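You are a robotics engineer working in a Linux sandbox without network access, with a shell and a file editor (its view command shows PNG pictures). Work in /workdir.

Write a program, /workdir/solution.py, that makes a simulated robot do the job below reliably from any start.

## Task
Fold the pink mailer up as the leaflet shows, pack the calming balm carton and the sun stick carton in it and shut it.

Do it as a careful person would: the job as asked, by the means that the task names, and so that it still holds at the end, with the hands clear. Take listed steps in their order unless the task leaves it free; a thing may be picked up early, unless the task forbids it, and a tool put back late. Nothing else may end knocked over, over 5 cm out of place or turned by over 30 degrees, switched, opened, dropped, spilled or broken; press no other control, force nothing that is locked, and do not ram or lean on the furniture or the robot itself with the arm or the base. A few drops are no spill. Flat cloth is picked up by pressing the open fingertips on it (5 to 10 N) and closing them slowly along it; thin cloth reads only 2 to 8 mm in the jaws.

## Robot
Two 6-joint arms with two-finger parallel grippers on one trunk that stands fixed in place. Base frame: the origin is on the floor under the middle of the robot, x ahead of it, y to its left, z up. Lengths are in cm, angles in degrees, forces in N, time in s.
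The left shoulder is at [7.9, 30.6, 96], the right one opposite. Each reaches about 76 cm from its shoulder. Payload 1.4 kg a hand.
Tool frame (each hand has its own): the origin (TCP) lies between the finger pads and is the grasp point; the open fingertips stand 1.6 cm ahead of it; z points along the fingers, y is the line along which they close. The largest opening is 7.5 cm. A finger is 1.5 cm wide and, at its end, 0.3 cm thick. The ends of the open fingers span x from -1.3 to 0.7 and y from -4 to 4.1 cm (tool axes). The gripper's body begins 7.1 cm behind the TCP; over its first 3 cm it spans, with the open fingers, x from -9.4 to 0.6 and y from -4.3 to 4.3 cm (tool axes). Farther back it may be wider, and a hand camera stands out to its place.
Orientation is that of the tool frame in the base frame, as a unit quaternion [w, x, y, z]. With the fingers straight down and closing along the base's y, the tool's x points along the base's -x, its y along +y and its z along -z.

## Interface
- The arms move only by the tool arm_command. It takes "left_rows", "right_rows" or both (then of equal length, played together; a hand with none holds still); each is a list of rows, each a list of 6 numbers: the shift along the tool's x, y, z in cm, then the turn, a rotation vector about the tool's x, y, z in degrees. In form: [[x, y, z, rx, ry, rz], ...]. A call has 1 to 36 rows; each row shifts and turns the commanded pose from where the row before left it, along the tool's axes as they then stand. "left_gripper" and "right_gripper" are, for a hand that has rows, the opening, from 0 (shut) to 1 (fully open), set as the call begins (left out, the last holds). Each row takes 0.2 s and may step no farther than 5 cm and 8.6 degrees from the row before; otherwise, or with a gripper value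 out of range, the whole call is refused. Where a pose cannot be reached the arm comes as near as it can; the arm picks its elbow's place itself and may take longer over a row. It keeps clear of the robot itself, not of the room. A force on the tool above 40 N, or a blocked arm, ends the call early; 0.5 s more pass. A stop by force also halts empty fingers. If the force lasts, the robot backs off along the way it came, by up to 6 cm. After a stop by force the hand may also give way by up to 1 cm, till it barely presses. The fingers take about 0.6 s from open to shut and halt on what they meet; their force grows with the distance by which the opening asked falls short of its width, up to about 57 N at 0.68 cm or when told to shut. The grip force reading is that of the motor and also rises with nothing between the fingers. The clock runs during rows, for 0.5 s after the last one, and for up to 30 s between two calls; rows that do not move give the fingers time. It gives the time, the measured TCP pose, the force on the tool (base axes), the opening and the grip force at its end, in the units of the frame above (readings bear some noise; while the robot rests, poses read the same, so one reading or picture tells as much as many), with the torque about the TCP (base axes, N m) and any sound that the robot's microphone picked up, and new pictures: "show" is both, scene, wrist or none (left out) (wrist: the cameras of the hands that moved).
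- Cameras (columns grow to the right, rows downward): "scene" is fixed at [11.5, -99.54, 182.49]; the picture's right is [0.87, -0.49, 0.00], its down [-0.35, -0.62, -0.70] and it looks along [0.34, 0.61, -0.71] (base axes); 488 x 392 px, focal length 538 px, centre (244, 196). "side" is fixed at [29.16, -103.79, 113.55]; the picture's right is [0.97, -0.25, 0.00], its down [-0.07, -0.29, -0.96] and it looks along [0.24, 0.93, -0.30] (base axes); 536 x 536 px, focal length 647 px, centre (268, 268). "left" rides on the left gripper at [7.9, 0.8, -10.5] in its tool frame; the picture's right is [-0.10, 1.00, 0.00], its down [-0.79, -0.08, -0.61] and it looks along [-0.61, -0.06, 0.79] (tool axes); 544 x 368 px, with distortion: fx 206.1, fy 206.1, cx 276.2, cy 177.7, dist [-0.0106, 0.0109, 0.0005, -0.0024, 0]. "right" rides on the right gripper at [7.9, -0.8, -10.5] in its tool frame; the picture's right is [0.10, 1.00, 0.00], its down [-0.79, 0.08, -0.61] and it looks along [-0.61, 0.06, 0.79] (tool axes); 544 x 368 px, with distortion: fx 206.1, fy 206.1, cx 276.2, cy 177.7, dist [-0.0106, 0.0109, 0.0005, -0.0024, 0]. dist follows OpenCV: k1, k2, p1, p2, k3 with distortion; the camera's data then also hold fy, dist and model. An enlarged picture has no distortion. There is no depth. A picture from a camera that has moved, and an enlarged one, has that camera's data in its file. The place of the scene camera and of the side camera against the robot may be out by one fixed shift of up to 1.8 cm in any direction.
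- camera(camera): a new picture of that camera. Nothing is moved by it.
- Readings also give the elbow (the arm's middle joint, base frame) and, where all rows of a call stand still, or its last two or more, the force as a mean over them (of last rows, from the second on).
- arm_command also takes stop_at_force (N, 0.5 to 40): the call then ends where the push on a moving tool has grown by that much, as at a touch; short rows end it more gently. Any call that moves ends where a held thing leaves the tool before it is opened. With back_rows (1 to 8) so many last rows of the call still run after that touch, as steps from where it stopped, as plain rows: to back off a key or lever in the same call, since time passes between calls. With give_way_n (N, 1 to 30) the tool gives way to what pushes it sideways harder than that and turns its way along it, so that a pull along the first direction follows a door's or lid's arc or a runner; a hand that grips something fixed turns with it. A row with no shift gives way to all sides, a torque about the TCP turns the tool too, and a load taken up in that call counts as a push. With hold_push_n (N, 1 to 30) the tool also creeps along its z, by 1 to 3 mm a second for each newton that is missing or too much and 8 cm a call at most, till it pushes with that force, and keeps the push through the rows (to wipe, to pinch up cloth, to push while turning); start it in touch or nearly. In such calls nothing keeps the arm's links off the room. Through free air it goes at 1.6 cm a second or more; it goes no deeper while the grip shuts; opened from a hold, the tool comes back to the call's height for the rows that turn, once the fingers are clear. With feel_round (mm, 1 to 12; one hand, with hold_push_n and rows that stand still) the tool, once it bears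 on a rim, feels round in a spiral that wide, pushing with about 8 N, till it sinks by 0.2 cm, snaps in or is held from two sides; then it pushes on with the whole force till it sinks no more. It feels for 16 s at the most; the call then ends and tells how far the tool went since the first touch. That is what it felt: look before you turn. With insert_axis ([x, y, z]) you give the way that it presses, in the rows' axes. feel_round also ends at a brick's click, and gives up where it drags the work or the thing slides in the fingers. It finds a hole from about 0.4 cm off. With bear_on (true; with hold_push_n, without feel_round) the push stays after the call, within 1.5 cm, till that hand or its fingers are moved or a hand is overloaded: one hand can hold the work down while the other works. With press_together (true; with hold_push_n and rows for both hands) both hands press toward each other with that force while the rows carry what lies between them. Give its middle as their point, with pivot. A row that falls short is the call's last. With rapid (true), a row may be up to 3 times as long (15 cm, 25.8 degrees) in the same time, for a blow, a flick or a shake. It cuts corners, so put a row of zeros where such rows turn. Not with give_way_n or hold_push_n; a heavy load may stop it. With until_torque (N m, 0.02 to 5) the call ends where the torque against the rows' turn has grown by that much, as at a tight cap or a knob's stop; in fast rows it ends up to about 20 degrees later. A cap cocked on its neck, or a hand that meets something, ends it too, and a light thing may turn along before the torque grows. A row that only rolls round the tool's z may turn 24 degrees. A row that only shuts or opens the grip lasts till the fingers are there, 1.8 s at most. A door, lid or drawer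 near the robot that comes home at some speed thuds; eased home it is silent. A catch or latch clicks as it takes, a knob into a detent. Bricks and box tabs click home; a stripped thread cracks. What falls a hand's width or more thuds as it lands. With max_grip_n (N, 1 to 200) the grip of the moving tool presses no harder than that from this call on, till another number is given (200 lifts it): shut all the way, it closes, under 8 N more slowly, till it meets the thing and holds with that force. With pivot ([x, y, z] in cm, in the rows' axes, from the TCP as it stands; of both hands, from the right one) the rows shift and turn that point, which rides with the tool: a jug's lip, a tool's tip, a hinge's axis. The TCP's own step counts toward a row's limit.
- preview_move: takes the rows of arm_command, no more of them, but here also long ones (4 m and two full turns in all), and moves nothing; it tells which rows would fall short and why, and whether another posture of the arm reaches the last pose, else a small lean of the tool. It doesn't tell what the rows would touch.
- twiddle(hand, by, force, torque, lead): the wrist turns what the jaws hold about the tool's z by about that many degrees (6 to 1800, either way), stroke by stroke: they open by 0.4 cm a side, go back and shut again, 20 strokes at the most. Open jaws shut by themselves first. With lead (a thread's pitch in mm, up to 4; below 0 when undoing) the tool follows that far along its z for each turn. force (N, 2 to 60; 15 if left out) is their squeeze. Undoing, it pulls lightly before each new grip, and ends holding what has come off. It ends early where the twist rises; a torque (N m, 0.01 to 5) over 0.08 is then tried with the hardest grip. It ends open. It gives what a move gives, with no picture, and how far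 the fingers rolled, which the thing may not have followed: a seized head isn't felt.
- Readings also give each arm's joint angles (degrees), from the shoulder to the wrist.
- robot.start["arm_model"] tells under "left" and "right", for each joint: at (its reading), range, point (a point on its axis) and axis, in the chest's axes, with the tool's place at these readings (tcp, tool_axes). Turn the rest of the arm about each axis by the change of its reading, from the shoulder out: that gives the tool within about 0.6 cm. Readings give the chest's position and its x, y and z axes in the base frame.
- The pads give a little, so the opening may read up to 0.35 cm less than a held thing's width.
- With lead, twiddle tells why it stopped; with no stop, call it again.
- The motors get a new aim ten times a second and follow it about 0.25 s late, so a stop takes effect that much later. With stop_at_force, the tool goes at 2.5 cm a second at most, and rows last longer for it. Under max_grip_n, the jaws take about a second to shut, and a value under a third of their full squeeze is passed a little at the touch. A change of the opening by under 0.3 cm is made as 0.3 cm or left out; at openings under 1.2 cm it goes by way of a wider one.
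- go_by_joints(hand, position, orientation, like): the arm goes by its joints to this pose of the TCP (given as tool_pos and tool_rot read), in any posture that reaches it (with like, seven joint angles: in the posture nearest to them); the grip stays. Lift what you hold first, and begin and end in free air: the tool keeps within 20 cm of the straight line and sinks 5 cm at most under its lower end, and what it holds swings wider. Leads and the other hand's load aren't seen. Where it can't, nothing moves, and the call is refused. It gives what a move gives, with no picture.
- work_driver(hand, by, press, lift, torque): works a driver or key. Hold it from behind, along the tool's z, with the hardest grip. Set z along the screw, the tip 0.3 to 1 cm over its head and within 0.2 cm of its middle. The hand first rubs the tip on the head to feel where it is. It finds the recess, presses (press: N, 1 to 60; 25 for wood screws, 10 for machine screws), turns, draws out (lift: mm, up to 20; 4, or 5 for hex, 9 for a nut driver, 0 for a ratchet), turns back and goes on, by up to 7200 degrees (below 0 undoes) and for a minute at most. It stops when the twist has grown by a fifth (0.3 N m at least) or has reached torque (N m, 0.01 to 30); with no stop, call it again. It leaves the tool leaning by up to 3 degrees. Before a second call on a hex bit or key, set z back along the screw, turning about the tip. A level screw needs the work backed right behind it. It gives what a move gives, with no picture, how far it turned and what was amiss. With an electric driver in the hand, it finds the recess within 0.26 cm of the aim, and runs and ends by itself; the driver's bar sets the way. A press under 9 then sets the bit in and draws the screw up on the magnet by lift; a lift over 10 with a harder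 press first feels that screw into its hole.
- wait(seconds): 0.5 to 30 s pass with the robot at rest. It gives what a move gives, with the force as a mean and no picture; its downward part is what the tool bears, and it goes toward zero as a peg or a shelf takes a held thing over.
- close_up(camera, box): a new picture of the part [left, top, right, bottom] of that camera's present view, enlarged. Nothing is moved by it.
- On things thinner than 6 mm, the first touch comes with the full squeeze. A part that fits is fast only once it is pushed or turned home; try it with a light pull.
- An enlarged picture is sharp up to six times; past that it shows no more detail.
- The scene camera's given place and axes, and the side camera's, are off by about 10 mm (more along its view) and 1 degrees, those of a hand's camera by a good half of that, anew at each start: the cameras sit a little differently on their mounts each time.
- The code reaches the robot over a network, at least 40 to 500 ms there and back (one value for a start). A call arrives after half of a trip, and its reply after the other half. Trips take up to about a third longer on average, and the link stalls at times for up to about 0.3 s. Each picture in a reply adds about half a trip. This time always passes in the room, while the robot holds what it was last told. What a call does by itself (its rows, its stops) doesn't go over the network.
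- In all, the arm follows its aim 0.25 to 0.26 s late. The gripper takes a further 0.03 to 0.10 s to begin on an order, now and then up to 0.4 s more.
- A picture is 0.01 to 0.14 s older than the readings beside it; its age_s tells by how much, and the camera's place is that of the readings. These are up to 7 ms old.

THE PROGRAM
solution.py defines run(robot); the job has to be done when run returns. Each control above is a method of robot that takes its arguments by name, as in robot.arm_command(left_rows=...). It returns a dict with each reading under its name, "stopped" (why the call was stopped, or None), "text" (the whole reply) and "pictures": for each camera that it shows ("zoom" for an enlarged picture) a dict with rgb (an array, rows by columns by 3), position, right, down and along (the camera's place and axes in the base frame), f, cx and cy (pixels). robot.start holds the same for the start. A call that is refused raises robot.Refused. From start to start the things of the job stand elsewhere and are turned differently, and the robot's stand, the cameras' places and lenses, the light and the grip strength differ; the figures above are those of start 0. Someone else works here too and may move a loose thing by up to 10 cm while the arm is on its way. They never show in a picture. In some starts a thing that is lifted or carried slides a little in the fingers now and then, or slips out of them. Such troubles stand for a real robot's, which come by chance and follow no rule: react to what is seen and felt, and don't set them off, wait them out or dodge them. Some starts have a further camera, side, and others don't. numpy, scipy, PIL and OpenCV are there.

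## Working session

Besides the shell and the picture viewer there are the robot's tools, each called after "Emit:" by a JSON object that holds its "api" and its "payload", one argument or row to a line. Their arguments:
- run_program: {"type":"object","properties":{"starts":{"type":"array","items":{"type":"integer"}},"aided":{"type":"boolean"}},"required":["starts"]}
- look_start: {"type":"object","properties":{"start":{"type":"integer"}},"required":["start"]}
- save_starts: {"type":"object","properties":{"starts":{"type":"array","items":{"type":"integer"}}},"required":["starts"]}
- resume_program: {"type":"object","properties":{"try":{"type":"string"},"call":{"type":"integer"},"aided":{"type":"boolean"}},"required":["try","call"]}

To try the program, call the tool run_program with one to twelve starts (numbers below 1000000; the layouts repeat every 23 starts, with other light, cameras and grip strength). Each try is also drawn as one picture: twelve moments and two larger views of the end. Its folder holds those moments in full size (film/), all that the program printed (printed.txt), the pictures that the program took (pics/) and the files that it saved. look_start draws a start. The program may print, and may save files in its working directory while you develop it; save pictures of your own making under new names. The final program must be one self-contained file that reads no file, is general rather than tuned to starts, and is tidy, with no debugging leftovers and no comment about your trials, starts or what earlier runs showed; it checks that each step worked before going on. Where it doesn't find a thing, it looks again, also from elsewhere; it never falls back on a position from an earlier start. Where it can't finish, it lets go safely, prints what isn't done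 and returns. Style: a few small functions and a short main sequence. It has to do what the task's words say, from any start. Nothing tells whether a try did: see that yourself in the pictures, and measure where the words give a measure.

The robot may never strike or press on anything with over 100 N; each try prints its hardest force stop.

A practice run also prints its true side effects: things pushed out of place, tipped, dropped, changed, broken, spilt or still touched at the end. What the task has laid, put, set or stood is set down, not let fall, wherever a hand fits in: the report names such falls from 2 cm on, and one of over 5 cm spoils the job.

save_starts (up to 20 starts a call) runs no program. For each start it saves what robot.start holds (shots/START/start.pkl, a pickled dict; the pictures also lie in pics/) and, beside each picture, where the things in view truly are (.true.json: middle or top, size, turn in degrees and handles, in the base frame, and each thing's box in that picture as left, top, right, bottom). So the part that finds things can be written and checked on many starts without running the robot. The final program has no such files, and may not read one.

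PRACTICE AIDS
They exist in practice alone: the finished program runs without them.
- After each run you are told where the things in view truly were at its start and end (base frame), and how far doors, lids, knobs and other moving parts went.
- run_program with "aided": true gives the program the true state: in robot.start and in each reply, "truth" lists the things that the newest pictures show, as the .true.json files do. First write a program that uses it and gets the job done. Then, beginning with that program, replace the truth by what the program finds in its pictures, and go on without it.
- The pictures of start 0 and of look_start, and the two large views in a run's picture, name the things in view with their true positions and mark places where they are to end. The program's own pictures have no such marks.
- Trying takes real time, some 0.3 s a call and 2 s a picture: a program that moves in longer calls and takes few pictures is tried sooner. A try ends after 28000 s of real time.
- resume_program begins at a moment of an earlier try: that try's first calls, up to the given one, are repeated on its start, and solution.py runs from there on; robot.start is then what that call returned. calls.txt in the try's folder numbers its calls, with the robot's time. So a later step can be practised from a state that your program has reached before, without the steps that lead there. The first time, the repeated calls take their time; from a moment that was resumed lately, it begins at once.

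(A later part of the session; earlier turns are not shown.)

```bash
cd /workdir && cat dev/arm.py && cat dev/dbg.py && cat dev/b.py
```

```text
# ---------------------------------------------------------------- the hands
TIP = A([.05, 0, 1.85])                                 # end of the shut fingers, tool axes
CAMERA = A([10.3, 0, -11.4])                            # outer edge of the hand's camera, tool axes
OPEN = 7.5
DOWN = A([[0, -1, 0], [-1, 0, 0], [0, 0, -1.]])         # fingers down, camera toward the robot
STIFFNESS = (75, 75, 75, 10, 10, 10)                    # N m / rad, from the shoulder to the wrist
ROOM = Mailer([0, 0, TABLE], Rz(-90))                   # x to the robot's right, y ahead


class Cell:
    """The robot, its last readings and what is known of the mailer."""

    def __init__(self, robot):
        self.robot, self.reading, self.mailer, self.clicks = robot, robot.start, None, 0
        self.hands = self.left, self.right = Hand(self, 'left'), Hand(self, 'right')

    def frame(self):
        """The mailer's axes, turned by quarters till y points away from the robot."""
        quarters = round(wrap(-90 - heading(self.mailer.axes)) / 90)
        return Mailer(self.mailer.origin, self.mailer.axes @ Rz(90 * quarters))

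    def bend(self, angles):
        self.mailer = self.mailer.bent(angles)

    def move(self, ways, grip=None, step=3., turn=7., misses=25, **options):
        """Takes hands through equally long lists of poses; poses just out of reach are passed by."""
        ways = fill_in(ways, step, turn)
        if grip is not None:
            options.update({hand.name + '_gripper': grip / OPEN for hand in ways})
        while any(ways.values()):
            rows = {hand.name + '_rows': hand.rows(way[:36]) for hand, way in ways.items()}
            self.reading = self.robot.arm_command(**rows, **options)
            self.clicks += ''.join(re.findall('heard.*', self.reading['text'])).count('click')
            short = (re.search(r'out of reach.*?row (\d+)', self.reading['text'])
                     or re.search(r'row (\d+).*held thing left', self.reading['stopped'] or ''))
            if short or self.reading['stopped']:
                for hand in self.hands if self.reading['stopped'] else ways:
                    hand.aim = hand.read()
                misses -= 1
                if not short or not misses:
                    raise Trouble(self.reading['stopped'] or 'a pose is out of reach')
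            ways = {hand: way[int(short[1]) if short else 36:] for hand, way in ways.items()}
            ways = fill_in(ways, step, turn)


def fill_in(ways, step, turn):
    """The same ways in steps no longer than these, the hands keeping time with each other."""
    filled, last = {hand: [] for hand in ways}, [hand.aim for hand in ways]
    for goals in zip(*ways.values()):
        legs = [(q - p, vr(R.T @ S)) for (p, R), (q, S) in zip(last, goals)]
        count = int(max(max(norm(shift) / step, norm(twist) / turn) for shift, twist in legs)) + 1
        for hand, (p, R), (shift, twist) in zip(ways, last, legs):
            filled[hand] += [(p + t * shift, R @ rv(t * twist)) for t in np.arange(1, count + 1) / count]
        last = goals
    return filled


class Hand:
    """Places are given for the right hand; the left hand mirrors them."""

    def __init__(self, cell, name):
        self.cell, self.name, self.side = cell, name, 1 if name == 'right' else -1
        self.aim = self.read()
        self.mount, self.skew, self.lift = np.zeros(3), np.eye(3), 0.     # errors of camera and readings
        self.verticals = []                                               # as read and as seen, tool axes

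    @property
    def other(self):
        return self.cell.left if self.side > 0 else self.cell.right

    def read(self):
        w, *xyz = self.cell.reading[self.name + '_tool_rot']
        return A(self.cell.reading[self.name + '_tool_pos'], float), Rotation.from_quat([*xyz, w]).as_matrix()

    def width(self):
        return self.cell.reading[self.name + '_grip_width']

    def force(self):
        return A(self.cell.reading[self.name + '_ft_force'])

    def true(self):
        """The tool's pose, corrected by what the camera has shown."""
        p, R = self.read()
        return p + R @ TIP + self.lift * UP - R @ self.skew @ TIP, R @ self.skew

    def where(self, point=TIP):
        (p, R), frame = self.true(), self.cell.frame()
        return (p + R @ (A(point) * [1, self.side, 1]) - frame.origin) @ frame.axes * [self.side, 1, 1]

    def joints(self, p, R):
        """A point on each joint's axis and its direction, with the tool at this pose."""
        hub = A([6, -30 * self.side, 96.])
        wrist = p - R @ [4.4, 0, 16.6]
        out = (wrist - hub) * [1, 1, 0] / norm((wrist - hub)[:2])
        across = np.cross(UP, out)
        link = R[:, 2] - across * (across @ R[:, 2])
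        link /= norm(link)
        shoulder, forearm_end = hub + 2 * out, wrist - 7.4 * link
        span = forearm_end - shoulder
        bend = np.arccos(np.clip((span @ span + 26.4 ** 2 - 25.2 ** 2) / (2 * 26.4 * norm(span)), -1, 1))
        elbow = shoulder + 26.4 * rv(-np.degrees(bend) * across) @ span / norm(span)
        return [(hub, UP), (shoulder, across), (elbow, across), (forearm_end, across),
                (wrist, np.cross(across, link)), (wrist, R[:, 2])]

    def slack(self, p, R):
        """How far a pose lies within the arm's reach, its joints' ranges and the room before the robot."""
        _, (shoulder, across), (elbow, _), (forearm_end, _), (wrist, bend_axis), _ = self.joints(p, R)
        flex = angle_about(across, forearm_end - elbow, wrist - forearm_end) - 13.76
        roll, camera = angle_about(R[:, 2], bend_axis, R[:, 0]), p + R @ CAMERA
        return min(51.6 - norm(forearm_end - shoulder), (88 - abs(flex)) / 4, (118 - abs(roll)) / 4,
                   max(camera[0] - 22, camera[2] - 92))

    def pose(self, x, y, z, lean=0, pitch=0, spin=0, point=TIP, push=(0, 0, 0), frame=None):
        """The aim that puts a point of the fingers at this place, pushing there with this force.
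        The hand leans to its own side by lean and toward the robot by pitch."""
        frame = frame or self.cell.frame()
        axes, point = frame.axes * [self.side, 1, 1], A(point) * [1, self.side, 1]
        R = axes @ rv([pitch, 0, 0]) @ rv([0, lean, 0]) @ Rz(spin) @ DOWN * [1, self.side, 1]
        tip = frame.origin + axes @ [x, y, z] - self.lift * UP + R @ (TIP - point)
        R = R @ self.skew.T
        shift, twist = np.zeros(3), np.zeros(3)
        for (on, axis), k in zip(self.joints(tip - R @ TIP, R), STIFFNESS):
            give = axis @ np.cross(tip + R @ (point - TIP) - on, axes @ push) / 100 / k
            shift, twist = shift + give * np.cross(axis, tip - on), twist + give * axis
        R = rv(np.degrees(twist)) @ R
        return tip + shift - R @ TIP, R

    def above(self, height):
        p, R = self.read()
        return p + height * UP, R

    def rows(self, way):
        starts, self.aim = [self.aim, *way], way[-1]
        return [[float(v) for v in (*R.T @ (q - p), *vr(R.T @ S))] for (p, R), (q, S) in zip(starts, way)]

    def move(self, *way, **options):
        self.cell.move({self: way}, **options)

    def press(self, pose, force):
        """Pushes down till this force is felt; pose gives the aim for a push."""
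        push = felt = 0
        for _ in range(8):
            push += np.clip((force - felt) / 1.8, -6, 6)
            self.move(pose((0, 0, -push)), step=.7)
            felt = self.force()[2]
            if abs(felt - force) < 3:
                break
        if VERB[0] or abs(felt - force) > 3: print('   press', round(push), round(felt))  #D
        return push

    def trace(self, way, limit, tries=2):
        """Goes through places (arguments of pose, and a grip), making up for what the soft arm lags.
        Ends where the push grows beyond the limit, and tells how many places it has passed."""
        lead = np.zeros(3)
        for passed, (at, facing, point, push, grip) in enumerate(way):
            for _ in range(tries):
                self.move(self.pose(*(at + lead), *facing, point, push), step=1.5, grip=grip)
                if norm(self.force()) > limit:
                    return passed
                lag = at - self.where(point) + .08 * A(push)
                lead += .7 * lag
                lead *= 3.5 / max(norm(lead), 3.5)
                if norm(lag) < .5:
                    break
            traced(self, passed, way, lead)  #D
        return len(way)

    def view(self):
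        """A picture from the hand's camera, with the camera where it truly is."""
        view = View(self.cell.robot.camera(camera=self.name)['pictures'][self.name])
        (p, R), (q, S) = self.read(), self.true()
        view.eye = q + S @ R.T @ (view.eye + self.mount @ view.axes - p)
        view.axes = view.axes @ R @ S.T
        return view

    def mount_error(self):
        """The camera's true place on the hand follows from where it sees the open fingertips."""
        view, (p, R), half = self.view(), self.true(), self.width() / 2 + .15
        tips = p + A([[.65, -half, 1.6], [.65, half, 1.6]]) @ R.T
        pixels = fingertips(view, view.project(tips))
        return np.zeros(3) if pixels is None else view.axes @ (eye_from_tips(view, tips, pixels) - view.eye)

    def adopt(self, seen):
        """Takes the mailer as seen; any tilt or height of it is an error of this hand's readings."""
        (p, R), read = self.true(), self.read()[1]
        self.verticals.append((read.T @ UP, R.T @ seen.axes[:, 2]))
        pairs = A([*zip(np.eye(3), np.eye(3)), *self.verticals[-40:]])
        weights = [.02] * 3 + [1] * (len(pairs) - 4) + [300]
        self.skew = Rotation.align_vectors(pairs[:, 0], pairs[:, 1], weights)[0].as_matrix()
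        tip, level = p + R @ TIP, read @ self.skew @ R.T
        origin = tip + level @ (seen.origin - tip)
        self.lift += TABLE - origin[2]
        self.cell.mailer = Mailer([*origin[:2], TABLE], Rz(heading(level @ seen.axes)), seen.angles)

    def look(self, *free, view=None):
        """Sees where the mailer lies now, and how these creases stand."""
        view = view or self.view()
        seen, found = fit(view, self.cell.mailer, free, doubt=(1., 2.))
        if found < .6:
            elsewhere = search(view, self.cell.mailer, 12, np.arange(-24, 25, 8))
            seen, found = elsewhere if elsewhere[1] > max(found + .1, .6) else (seen, found)
        looked(self, view, seen, found)  #D
        if found < .4:
            raise Trouble('the mailer is not to be seen')
        self.adopt(seen)

    def gauge(self, ranges):
        """The angles of creases, each of which may be anywhere in its range."""
        view = self.view()
        seen = fit(view, self.cell.mailer, doubt=(1., 2.))[0]
        for name, (low, high) in 2 * list(ranges.items()):
            seen = max((seen.bent({name: a}) for a in np.arange(low, high + 1, 3.)), key=lambda m: agreement(view, m))
        self.cell.bend(seen.angles)
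        self.look(*ranges, view=view)
        gauged(self, ranges)  #D
        return self.cell.mailer.angles

    def choose(self, *shapes):
        """Which of these sets of angles the mailer has."""
        view = self.view()
        scores = [agreement(view, fit(view, self.cell.mailer.bent(shape), doubt=(1., 2.))[0]) for shape in shapes]
        print('   choose', A(scores))  #D
        self.cell.bend(shapes[np.argmax(scores)])
        self.look(view=view)
        return shapes[np.argmax(scores)]

import pickle,sys,traceback
np.set_printoptions(precision=1, suppress=True, linewidth=200)
LOG=[]; SEEN={}; SNAPS={}; COUNT={}; VERB=[0]; RESUME=None; STOP=None; BASE=0
SH={'front wall':'F','back wall':'B','lid':'L','tuck flap':'T'}
ORDER='F B L T lG rG lFE rFE lBE rBE lO lW lI rO rW rI'.split()
LONG={'F':'front','B':'back','L':'lid','T':'tuck'}
for s,n in(('l','left '),('r','right ')): LONG.update({s+k:n+v for k,v in dict(G='wing',FE='front ear',BE='back ear',O='outer',W='top',I='inner').items()})
SHORT={v:k for k,v in LONG.items()}
def short(n):
    n=n[12:]
    if n in SH: return SH[n]
    s,r=n.split(' ',1); return s[0]+{'front ear':'FE','back ear':'BE','outer wall':'O','wall top':'W','inner wall':'I','lid wing':'G'}[r]
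def thing(r,n):
    t=[t for t in r.get('truth') or [] if t['name']==n]; return t[0] if t else None
def now(r): return {short(t['name']):t['now'] for t in r.get('truth') or [] if 'now' in t}
def state(r):
    d=now(r); m=thing(r,'pink mailer'); o=''
    if m:
        k=(*m['centre'][:2],m['yaw'],m.get('tilt') or 0)
        if np.abs(A(k)-SEEN.get('m',0)).max()>.45: o='M%.1f,%.1f y%.0f t%.0f '%k; SEEN['m']=k
    o+=' '.join('%s=%.0f'%(k,d[k]) for k in ORDER if k in d and abs(d[k]-SEEN.get(k,0))>1.5)
    SEEN.update({k:v for k,v in d.items() if abs(v-SEEN.get(k,0))>1.5}); return '# '+o if o else ''
class Spy:
    def __init__(s,r): s.r=r; s.start=r.start; s.Refused=r.Refused; s.n=BASE; s.pic=r.start; s.angles={LONG[k]:v for k,v in now(r.start).items()}
    def __getattr__(s,k):
        def f(**a):
            r=getattr(s.r,k)(**a); s.n+=1; t=r.get('text','')
            if r.get('pictures'): s.pic=r; s.angles.update({LONG[k]:v for k,v in now(r).items()})
            bad=[l[:5]+l[l.find('('):] for l in t.split('\n') if 'out of reach' in l]
            if r.get('stopped') or bad: print('  !!',s.n,where_from(),(r.get('stopped') or '')[:100],bad)
            for l in t.split('\n'):
                if 'sound' in l or 'hear' in l or 'click' in l: print('  ~',s.n,l[:120])
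            return r
        return f
def where_from():
    return [f.name for f in traceback.extract_stack() if f.name not in('f','where_from','move','look','looked','gauge','gauged','trace','traced','peek','view')][-1]
def log(h,tag,view,m): LOG.append((h.cell.robot.n,tag,h.name,{**h.cell.robot.pic,'text':''},view.eye,view.axes,m.origin,m.axes,dict(m.angles),dict(h.cell.robot.angles)))
def looked(h,view,seen,q):
    r=h.cell.robot; tag=where_from(); log(h,tag,view,seen); st=state(r.pic); t=thing(r.pic,'pink mailer')
    dev=(norm(seen.origin-h.cell.mailer.origin),np.degrees(np.arccos(min(seen.axes[2,2],1))))
    wrong=' '.join('%s~%.0f'%(SHORT[k],seen.angles[k]) for k in r.angles if abs(r.angles[k]-seen.angles[k])>9)
    if st or q<.65 or VERB[0] or dev[1]>2.5: print(r.n,tag,h.name[0],'q%.2f d%.1f,%.0f'%(q,*dev),wrong,st)
def gauged(h,names): print('   gauge',*['%s %.0f(%.0f)'%(SHORT[n],h.cell.mailer.angles[n],h.cell.robot.angles.get(n,999)) for n in names])
def traced(h,i,way,lead):
    if VERB[0]>1 or (VERB[0] and i==len(way)-1): peek(h,'t%d'%i,way[i][2],'want %s lead %s'%(A(way[i][0]),lead))
def peek(h,tag='',point=TIP,more='',scene=False):
    c=h.cell; v=h.view(); g=c.mailer.bent(c.robot.angles); m,q=fit(v,g,doubt=(1.,2.)); p,R=h.true(); log(h,tag,v,m)
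    k=c.mailer.axes.T@c.frame().axes; at=(p+R@(A(point)*[1,h.side,1])-m.origin)@m.axes@k*[h.side,1,1]
    print(c.robot.n,tag,h.name[0],at,more,'F',(h.force()@c.frame().axes*[h.side,1,1]).round().astype(int),state(c.robot.pic))
    if scene: c.robot.camera(camera=scene if isinstance(scene,str) else 'scene')
def allnow(c,tag=''):
    d={}
    for cam in ('scene','left','right'): d.update(now(c.robot.camera(camera=cam)))
    print(c.robot.n,tag,'t=%.0f'%c.reading['time'],' '.join('%s=%.0f'%(k,d[k]) for k in ORDER if k in d and abs(d[k])>1.5),state(c.robot.pic)[:22])
def dump(): pickle.dump(LOG,open('log.pkl','wb')); pickle.dump(SNAPS,open('snap.pkl','wb'))
class Halt(BaseException): pass
import builtins; TEXT=[]; BRIEF=[]; MAXFAIL=3
def print(*a): TEXT.append(' '.join(map(str,a)))
def failed(c,step,t):
    BRIEF.append('%s@%d:%s'%(step.__name__,c.robot.n,str(t)[:45])); print('  FAILED',[(f.name,f.lineno) for f in traceback.extract_tb(t.__traceback__)][1:]); allnow(c)
    if len(BRIEF)>=MAXFAIL: raise Halt
def checkpoint(c,step,sub=0):
    """True: skip this step (it lies before the resume point)."""
    global RESUME
    if sub: key='%s.%d'%(step.__name__,COUNT['close_side'])
    else: COUNT[step.__name__]=k=COUNT.get(step.__name__,0)+1; key='%s.%d'%(step.__name__,k)
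    if not RESUME:
        while key in SNAPS: key+='+'
    if RESUME:
        c.mailer=ROOM; name,_,num=RESUME['key'].rstrip('+').partition('.')
        if key=='close_side.'+num and name in('hold','fold_ears','raise_side','roll_side','latch_side'): return False
        if key!=RESUME['key'].rstrip('+'): return True
        s=RESUME; RESUME=None; c.reading=s['reading']; c.mailer=s['mailer'] and Mailer(*s['mailer']); c.robot.angles=s['angles']; SEEN.update(s['seen'])
        for h in c.hands: h.__dict__.update(s[h.name])
    m=c.mailer; SNAPS[key]=dict(key=key,n=c.robot.n,reading={k:v for k,v in c.reading.items() if k.startswith(('left_','right_','time'))},mailer=m and (m.origin,m.axes,dict(m.angles)),angles=dict(c.robot.angles),seen=dict(SEEN),
        **{h.name:{k:(list(v) if isinstance(v,list) else v) for k,v in h.__dict__.items() if k!='cell'} for h in c.hands})
    print('==',key,c.robot.n,'t%.0f'%c.reading['time'])
    if key==STOP: raise Halt
def substep(f):
    def g(h,*a):
        if sys._getframe(1).f_code.co_name=='close_side' and checkpoint(h.cell,f,1): return
        return f(h,*a)
    return g
def debugged(main):
    for n in ('hold','fold_ears','raise_side','roll_side','latch_side'): globals()[n]=substep(globals()[n])
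    def run(robot):
        try: main(Spy(robot))
        except Halt: pass
        except Exception: print(*[(f.name,f.lineno) for f in traceback.extract_tb(sys.exc_info()[2])][2:],repr(sys.exc_info()[1])[:200])
        finally:
            dump(); open('log.txt','w').write('\n'.join(TEXT)+'\n')
            builtins.print(*(TEXT if VERB[0] else BRIEF+TEXT[-2:]),sep='\n')
    return run
def saw_carton(h,name,view,c,miss,lean,pitch):
    t=thing(h.cell.robot.pic,name+' carton'); log(h,'carton',view,h.cell.mailer)
    if not(t and c): return print(h.cell.robot.n,name,'miss',miss)
    e=(c.origin[:2]-t['centre'][:2],wrap(heading(c.axes)-t['yaw'],180))
    if miss>.3 or abs(e[1])>4 or norm(e[0])>1 or VERB[0]: print(h.cell.robot.n,name[:3],'miss %.2f err'%miss,e[0],'%.0f'%e[1],(lean,pitch))
# python3 dev/b.py [final] [stop=key] [from=RUN/key] [verb=n] [extra=file]
import sys,glob,pickle,re
o=dict((a+'=').split('=')[:2] for a in sys.argv[1:]); rd=lambda f:open('/workdir/dev/%s.py'%f).read()
if 'final' in o:
    s=''.join(map(rd,('doc','head','vis','arm','steps'))); s=''.join(l for l in s.splitlines(True) if not l.rstrip().endswith('#D'))
else:
    s=''.join(map(rd,('head','vis','arm','dbg','steps')))+(rd(o['extra']) if 'extra' in o else '')+'\nrun=debugged(run); STOP=%r; VERB[0]=%s\n'%(o.get('stop'),o.get('verb',0))
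    if 'from' in o:
        run,key,*new=o['from'].split('/'); d=glob.glob('/workdir/runs/%s*'%run)[0]; snap=pickle.load(open(d+'/snap.pkl','rb'))[key]; snap['key']=(new or [key])[0]
        s+='RESUME=pickle.loads(%r); BASE=RESUME["n"]\n'%pickle.dumps(snap); print('resume',d.split('/')[-1],snap['n'])
open('/workdir/solution.py','w').write(s); exec(s,{}); print(s.count('\n'),'lines')
```

```bash
cd /workdir && sed -n 1,360p dev/steps.py
```

```text
# ---------------------------------------------------------------- finding things
STATIONS = ((27, 31), (40, 36), (15, 34))               # places to look from, in the room


def go_home(hands, station=STATIONS[0]):
    hands[0].cell.move({hand: [hand.above(3 * (hand.read()[0][2] < TABLE + 17)), hand.pose(*station, 19, frame=ROOM)]
                        for hand in hands}, grip=OPEN)
    for hand in hands:                                  # a move that was cut short leaves the aim astray
        (p, R), (q, S) = hand.aim, hand.read()
        if norm(q - p) > 1.2 or norm(vr(R.T @ S)) > 4:
            print('   astray', hand.name, q - p, vr(R.T @ S))  #D
            hand.aim = q, S


def calibrate(cell):
    errors = []
    for station in STATIONS[::-1]:
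        go_home(cell.hands, station)
        errors.append([hand.mount_error() for hand in cell.hands])
    for hand, error in zip(cell.hands, np.median(errors, 0)):
        hand.mount = error
    print(A(errors).reshape(3, 6))  #D


def find_mailer(cell):
    anywhere = Mailer([45, 0, TABLE], np.eye(3), cell.mailer.angles if cell.mailer else ())
    for station in STATIONS:
        go_home(cell.hands, station)
        (seen, found), hand = max(((search(hand.view(), anywhere, 22, np.arange(0, 360, 8)), hand)
                                   for hand in cell.hands), key=lambda pair: pair[0][1])
        if found > .6:
            hand.adopt(seen)
            return hand.other.look()
    raise Trouble('the mailer is not to be seen')


def spot_carton(hand, name):
    """Roughly where a carton lies."""
    cell = hand.cell
    for station in STATIONS:
        go_home(cell.hands, station)
        for look in (hand.view, hand.other.view, lambda: View(cell.robot.camera(camera='scene')['pictures']['scene'])):
            carton, miss = find_carton(look(), name)
            if miss < 2 and 15 < carton.origin[0] < 85 and abs(carton.origin[1]) < 65:
                return carton
    raise Trouble(f'the {name} carton is not to be seen')


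# ---------------------------------------------------------------- handling the cartons
GRASP = .7                                              # height of the fingertips when they hold a carton


def best_grasp(hand, carton, pitches, leans):
    """Frame, lean and pitch of the least slanted grasp across the carton that the arm reaches well."""
    def cost(grasp):
        frame, lean, pitch = grasp
        slack = min(hand.slack(*hand.pose(0, 0, z, lean, pitch, frame=frame)) for z in (GRASP, 7))
        return abs(pitch - pitches[0]) / 40 + abs(lean) / 8 + 3 * max(2 - slack, 0)
    frames = [Mailer(carton.origin, carton.axes @ Rz(a)) for a in (0, 180)]
    return min(itertools.product(frames, leans, pitches), key=cost)


def pick_up(hand, name, pitches, leans=(0,)):
    """Takes a carton by its long sides, looking again till it has lain still; gives the pitch of the hand."""
    carton = spot_carton(hand, name)
    for height in (11, 6, 6, 6, 6):
        frame, lean, pitch = best_grasp(hand, carton, pitches, leans)
        hand.move(hand.pose(0, -height * sin(pitch), height, lean, pitch, frame=frame))
        view = hand.view()
        last, (carton, miss) = carton, find_carton(view, name)
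        saw_carton(hand, name, view, carton, miss, lean, pitch)  #D
        if miss > 2:
            raise Trouble(f'the {name} carton is not where it was')
        turned = abs(wrap(heading(carton.axes) - heading(last.axes), 180))
        if height < 7 and miss < .4 and norm(carton.origin - last.origin) < 1.5 and turned < 8:
            break
    frame = Mailer(carton.origin, frame.axes @ Rz(wrap(heading(carton.axes) - heading(frame.axes), 180)))
    at = [hand.pose(0, -.4 * sin(pitch), z, lean, pitch, frame=frame) for z in (3.5, GRASP)]
    hand.move(*at, step=1.5, stop_at_force=14)
    hand.move(at[1], grip=0, max_grip_n=8)
    hand.move(at[0], step=1.5)
    check_held(hand, name)
    return pitch


def check_held(hand, name):
    if abs(hand.width() - CARTONS[name][0]) > .6:
        raise Trouble(f'the {name} carton is not in the hand')


def park(hand, name):
    """Lays a carton aside, lengthwise to the robot, so that the blank has room."""
    pitch = pick_up(hand, name, (0, 10, 20, 30, 40, -10, -20, -30), (0, 8, -8, 16, -16))

    def at(ahead, z):
        return hand.pose(47, ahead, z, 0, pitch, frame=ROOM)
    ahead = max((44, 46, 42, 39, 36), key=lambda ahead: min(3, *(hand.slack(*at(ahead, z)) for z in (0, 8))))
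    hand.move(at(ahead, 3), step=2)
    hand.move(at(ahead, GRASP + .1), step=1)
    check_held(hand, name)
    hand.move(hand.aim, hand.aim, grip=OPEN, max_grip_n=200)
    hand.move(hand.above(3))
    go_home([hand])


# ---------------------------------------------------------------- placing the blank
def stroke(cell, shift, turn):
    """Shifts and turns the flat blank with a fingertip of each hand on it."""
    middle = cell.mailer.origin + cell.mailer.axes @ [0, 3, 0]
    more = 1.08 + 3 / np.hypot(norm(shift), 10.5 * np.radians(turn))     # the soft arms lag by 3 cm

    def at(hand, pitch, t, z, press=0):
        frame = Mailer(middle + t * more * shift, Rz(-90 + (t - .5) * more * turn))
        return hand.pose(10.5, 0, z, 22, pitch, push=(0, 0, -press), frame=frame)
    pitches = {hand: max((0, 8, -8, 16, -16, 24, 32, 40), key=lambda pitch: min(
        2, *(hand.slack(*at(hand, pitch, t, z)) for t in (0, 1) for z in (0, 8)))) for hand in cell.hands}

    def go(*places, **options):
        cell.move({hand: [at(hand, pitch, *place) for place in places] for hand, pitch in pitches.items()}, **options)
    go((0, 8), grip=0)
    for hand in cell.hands:
        hand.look()
    if norm(cell.mailer.origin + cell.mailer.axes @ [0, 3, 0] - middle) > 2.5:
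        return
    go((0, 1), (0, .4, 7), *[(t, .4, 7) for t in (.25, .5, .75, 1)], (1, .8), (1, 8), step=1.5, turn=4)
    cell.mailer = Mailer(middle + shift + Rz(turn) @ (cell.mailer.origin - middle), Rz(turn) @ cell.mailer.axes)
    cell.right.look()


def lay_sideways(cell):
    """Brings the blank before the robot with the lid to one side, clear of the leaflet while it turns."""
    for strokes in range(9):
        mailer = cell.mailer
        middle, turn = mailer.origin + mailer.axes @ [0, 3, 0], wrap(-heading(mailer.axes), 180)
        shift = A([40, 0, TABLE]) - Rz(turn) @ mailer.axes @ [0, 2, 0] - middle
        if max(norm(shift) / 1.5, abs(turn) / 3) < 1 + strokes / 12:
            return
        stroke(cell, shift * 11 / max(norm(shift), 11), np.clip(turn, -33, 33) * (middle[0] < 48))
    raise Trouble('the blank does not come along')


# ---------------------------------------------------------------- front and back wall
# The blank lies sideways here, so each hand has one of the two walls on its own side.
def front_and_lid_hands(cell):
    return cell.hands if cell.mailer.axes[1, 1] < 0 else cell.hands[::-1]


def pin(hand, x, y, lean, force):
    """Presses the blank onto the table with shut fingers."""
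    z = .3 + .3 * sin(lean)
    hand.move(hand.pose(x, y, z + 7, lean), grip=0)
    hand.look()
    hand.move(hand.pose(x, y, z + 2, lean), hand.pose(x, y, z + .2, lean), step=1.5)
    hand.press(lambda push: hand.pose(x, y, z, lean, push=push), force)


def peel(hand, name, crease, edge, y):
    """Raises a flat flap a little: the pad of one open finger presses on its edge and draws it up."""
    finger = (.05, -3.75, 1.85)

    def at(x, z, push=(0, 0, 0)):
        return hand.pose(x, y, z, 9, point=finger, push=push)
    for push in (12, 12, 13, 13, 14, 14):
        if hand.cell.mailer.angles[name] > 14:
            return
        hand.move(at(edge + 1, 7), at(edge + .8, 3), grip=OPEN)
        hand.look()
        hand.move(at(edge + .8, .5), at(edge + .8, -.1, (0, 0, -3)), at(edge, -.1, (-2, 0, -3)),
                  at(edge, -.1, (-push - 1, 0, -2)), step=.6)
        lead = 1.5
        for a in range(0, 51, 10):
            z = (edge - crease) * sin(a)
            hand.move(at(crease + (edge - crease) * cos(a), z + lead, (-push * cos(a), 0, -push * sin(a))), step=1)
            x, _, height = hand.where(finger)
            if VERB[0] > 2: peek(hand, 'peel%d' % a, finger, 'lead %.1f' % lead)  #D
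            if np.hypot(x - crease, height) < edge - crease - 1.6:
                break
            lead = np.clip(lead + .7 * (z - height), 0, 5)
        hand.move(at(edge, z + 1.5), step=2)
        hand.cell.bend({name: a / 2})
        see_flap(hand, name, edge)
    raise Trouble(f'the {name} flap does not come up')


def see_flap(hand, name, edge):
    """The angle of a flap, seen slantwise from outside."""
    hand.move(hand.pose(edge + 6, -1, 10, 30), grip=0)
    return hand.gauge({name: (0, 105)})[name]


def slide_under(hand, edge, y):
    hand.move(hand.pose(edge + 2, y, 1.5, 55))
    hand.move(hand.pose(edge + 1, y, .5, 55), hand.pose(edge - 1.2, y, .6, 55, push=(-1.5, 0, 0)), step=1.2)


def behind(angle, radius, gap):
    """The place just behind a flap that stands at this angle, from its crease."""
    return A([radius * cos(angle) + gap * sin(angle), 0, HALF + radius * sin(angle) - gap * cos(angle)])


def overbend(hand, angles, radius, limit, seconds):
    """Lays a wall over, far past upright, for it springs back by half."""
    def place(angle):
        push = np.interp(angle, (20, 90, 135, 150), (1, 3.5, 5, 12))
        return ([5.65, -2.5, 0] + behind(angle, radius, .3), (np.interp(angle, (90, 150), (55, 38)), 8, 0),
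                TIP, (-push * sin(angle), 0, push * cos(angle)), 0)
    passed = hand.trace([place(angle) for angle in angles], limit, tries=3)
    hand.cell.robot.wait(seconds=seconds)
    peek(hand, 'over', TIP, passed)  #D
    back = [place(angle) for angle in range(angles[max(passed - 1, 0)], 55, -10)]
    hand.move(*[hand.pose(*at, *facing) for at, facing, *_ in back], hand.pose(17, -2.5, 5, 55, 8), step=1.2)


def crease_front(cell):
    hand, helper = front_and_lid_hands(cell)
    pin(helper, 2.5, -2.5, 38, 28)
    peel(hand, 'front', 5.65, 11.85, -2.7)
    slide_under(hand, 11.85, -2.5)
    overbend(hand, (20, 40, 60, 80, 100, 118, 133), 4.7, 14, 1)
    cell.bend({'front': 72})
    angle = see_flap(hand, 'front', 11.85)
    cell.move({helper: [helper.above(1), helper.pose(8, -2, 12, 30)], hand: [hand.aim, hand.pose(17, -1, 13, 45)]})
    if angle < 55:
        raise Trouble('the front wall does not stay up')


def raise_tuck(cell):
    """Bends the tuck flap up, so that a finger gets under it and the lid."""
    helper, hand = front_and_lid_hands(cell)
    cell.move({hand: [hand.pose(31, -1, 10, 9)], helper: [helper.pose(-8, -1, 13, 42)]})
    pin(helper, -16.3, -1, 42, 28)
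    peel(hand, 'tuck', 22.91, 28.55, -1)
    helper.move(helper.above(1), helper.pose(-14, -1, 12, 42), helper.pose(1, 1.5, 13, 22))


def crease_back(cell):
    helper, hand = front_and_lid_hands(cell)
    pin(helper, 1.8, 1.5, 22, 22)
    slide_under(hand, 28.55, -1)
    hand.move(*[hand.pose(x, -2.5, z, 55, 8) for x, z in ((26, 4), (22, 8), (17, 9.5))],
              *[hand.pose(x, -2.5, z, 55, 8, push=(-2, 0, 1.5)) for x, z in ((12.5, 8), (9, 5))], step=1.5)
    overbend(hand, (68, 84, 100, 112, 123, 133, 143, 150, 156, 160), 5.2, 31, 12)
    cell.move({helper: [helper.above(1), helper.pose(2.5, 1, 10, 22), helper.pose(16, -7, 16, 15)],
               hand: [hand.aim, hand.pose(24, -4, 6, 50), hand.pose(30, -8, 16, 15)]}, step=2)
    cell.bend({'back': 85, 'lid': -25, 'left back ear': -30, 'right back ear': -30})
    angles = helper.gauge({'back': (0, 105), 'lid': (-50, 20), 'tuck': (-10, 50),
                           'left back ear': (-60, 10), 'right back ear': (-60, 10)})
    allnow(cell)  #D
    if angles['back'] < 75:
        raise Trouble('the back wall does not stay up')


# ---------------------------------------------------------------- holding the box by its front wall
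BENCH = A([41., 0, TABLE])                              # where the box stands, its front to the robot
BESIDE = (19, -5, 12, 30, 12)                           # where a hand has a good view of its side
TCP = (0, 0, 0)


def on_front_wall(hand, mailer, x, lean, up=0, out=0, press=0):
    return hand.pose(x, -5.65 - out, 4.3 + up, lean, 0, 90, TCP, (0, 0, -press), mailer)


def grip_wall(hand, way):
    hand.move(*way, step=1.5, grip=OPEN)
    hand.move(*[way[-1]] * 3, grip=0, max_grip_n=200)
    if not .1 < hand.width() < .6:
        print('   width', hand.width())  #D
        raise Trouble('the wall is not in the hand')


def bring_to_bench(hand, x, lean):
    """Grips the front wall and sets the box on its place, facing the robot."""
    cell = hand.cell
    start = cell.mailer
    out = min(3 / np.tan(np.radians(start.angles['front'])), 2.5)
    grip_wall(hand, [on_front_wall(hand, start, x, lean, up, out) for up in (8, 5, 0)])
    hand.move(on_front_wall(hand, start, x, lean), step=1.5)
    turn = wrap(-90 - heading(start.axes))
    way = [Mailer(start.origin + t * (BENCH - start.origin), Rz(t * turn) @ start.axes, start.angles)
           for t in np.linspace(0, 1, 7)]
    cell.mailer = way[-1]
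    hand.move(*[on_front_wall(hand, mailer, x, lean, 1.2) for mailer in way],
              on_front_wall(hand, cell.mailer, x, lean), step=1.5, turn=4)


def let_go(hand):
    """Opens the hand and draws it back along its fingers."""
    p, R = hand.read()
    hand.move((p, R), grip=5)
    hand.move((p - 8 * R[:, 2], R), step=2)
    go_home([hand])


def face_robot(cell):
    hand = front_and_lid_hands(cell)[1]
    go_home([hand.other], STATIONS[1])
    hand.move(hand.pose(22, -8, 26, 10, 20), hand.pose(0, -9, 25, 0, 25),
              on_front_wall(hand, cell.mailer, 0, 30, 9, 1))
    hand.look('front')
    bring_to_bench(hand, 0, 30)
    let_go(hand)
    hand.look('front', 'back', 'lid')


def hold(hand):
    """Holds the box down by its front wall, from the hand's own side."""
    hand.move(hand.pose(*BESIDE), grip=0)
    hand.gauge({'front': (57, 93), 'lid': (-45, 15)})
    hand.move(hand.pose(14, -6, 14, 36, 5, 75), grip=OPEN)
    bring_to_bench(hand, 3, 47)
    hand.move(on_front_wall(hand, hand.cell.mailer, 3, 47, press=8), step=1)
    hand.cell.bend({'front': 90})
    peek(hand, 'held', TCP)  #D


def right_back_wall(hand):
    """Leaves the front wall to pull the back wall upright by its ear, and takes the front wall again."""
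    def on_ear(x, y, z, pitch=0):
        return hand.pose(x, y, z, 42, pitch, -90, TCP)
    mailer = hand.cell.mailer
    way = [on_front_wall(hand, mailer, 5, 49, 0, .5), on_front_wall(hand, mailer, 10, 47, 6, .5),
           hand.pose(19, -3, 14, 40, 5, 45), hand.pose(21, 2, 13, 40, 5, -45), on_ear(17, 8.2, 10)]
    hand.move(hand.above(0), grip=OPEN)
    grip_wall(hand, [*way[1:], on_ear(11.8, 8.2, 4.3), on_ear(11.6, 6.5, 4.3)])
    hand.move(on_ear(11.6, 5.4, 4, 5), step=.5, turn=2)
    hand.move(hand.above(0), grip=OPEN)
    grip_wall(hand, way[::-1])
    hand.move(on_front_wall(hand, mailer, 5, 49, press=8), step=.5, turn=2)


# ---------------------------------------------------------------- ears and side walls
def outside(name, x, y, angles):
    """The place just outside a panel at this point of the flat blank, and the way into the panel."""
    turn, shift = (part[NAMES.index(name)] for part in Mailer([0, 0, 0], np.eye(3), angles).frames())
    return turn @ [x, y, -.6] + shift, turn[:, 2]


def see_side(hand):
    hand.move(hand.pose(*BESIDE), grip=0)
    return hand.gauge({'back': (45, 100), 'lid': (-50, 20),
                       hand.name + ' back ear': (-60, 110), hand.name + ' front ear': (-30, 110)})


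def fold_ear(hand, wall):
    """Swings an ear in and on, nearly against its wall, for it springs back by half."""
    end, angles = 1 if wall == 'back' else -1, hand.cell.mailer.angles

    def at(angle, radius=3.6, push=2., up=0):
        place, into = outside(f'right {wall} ear', 8.48 + radius, 8.4 * end, {**angles, f'right {wall} ear': angle})
        facing = (50, np.interp(angle, (0, 60), (0, 10)), -30) if wall == 'front' else [
            np.interp(angle, (0, 60, 110, 160), k) for k in ((50, 45, 45, 36), (0, 45, 45, 40), (0, -50, -50, -58))]
        return hand.pose(*place[:2], max(place[2], 2.2) + up, *facing, push=push * into)
    start = np.clip(angles[f'{hand.name} {wall} ear'] - 25, -60, 0)
    hand.move(at(start + 15, 7.5, 0, 4), at(start, 6.3 if end > 0 else 4.8, 0), step=2)
    hand.move(*[at(angle) for angle in np.arange(start + 25, 91, 15)], step=1.5)
    peek(hand, 'e90')  #D
    hand.move(*[at(angle) for angle in range(105, 166, 12)], step=1.5)
    peek(hand, 'e160')  #D
```

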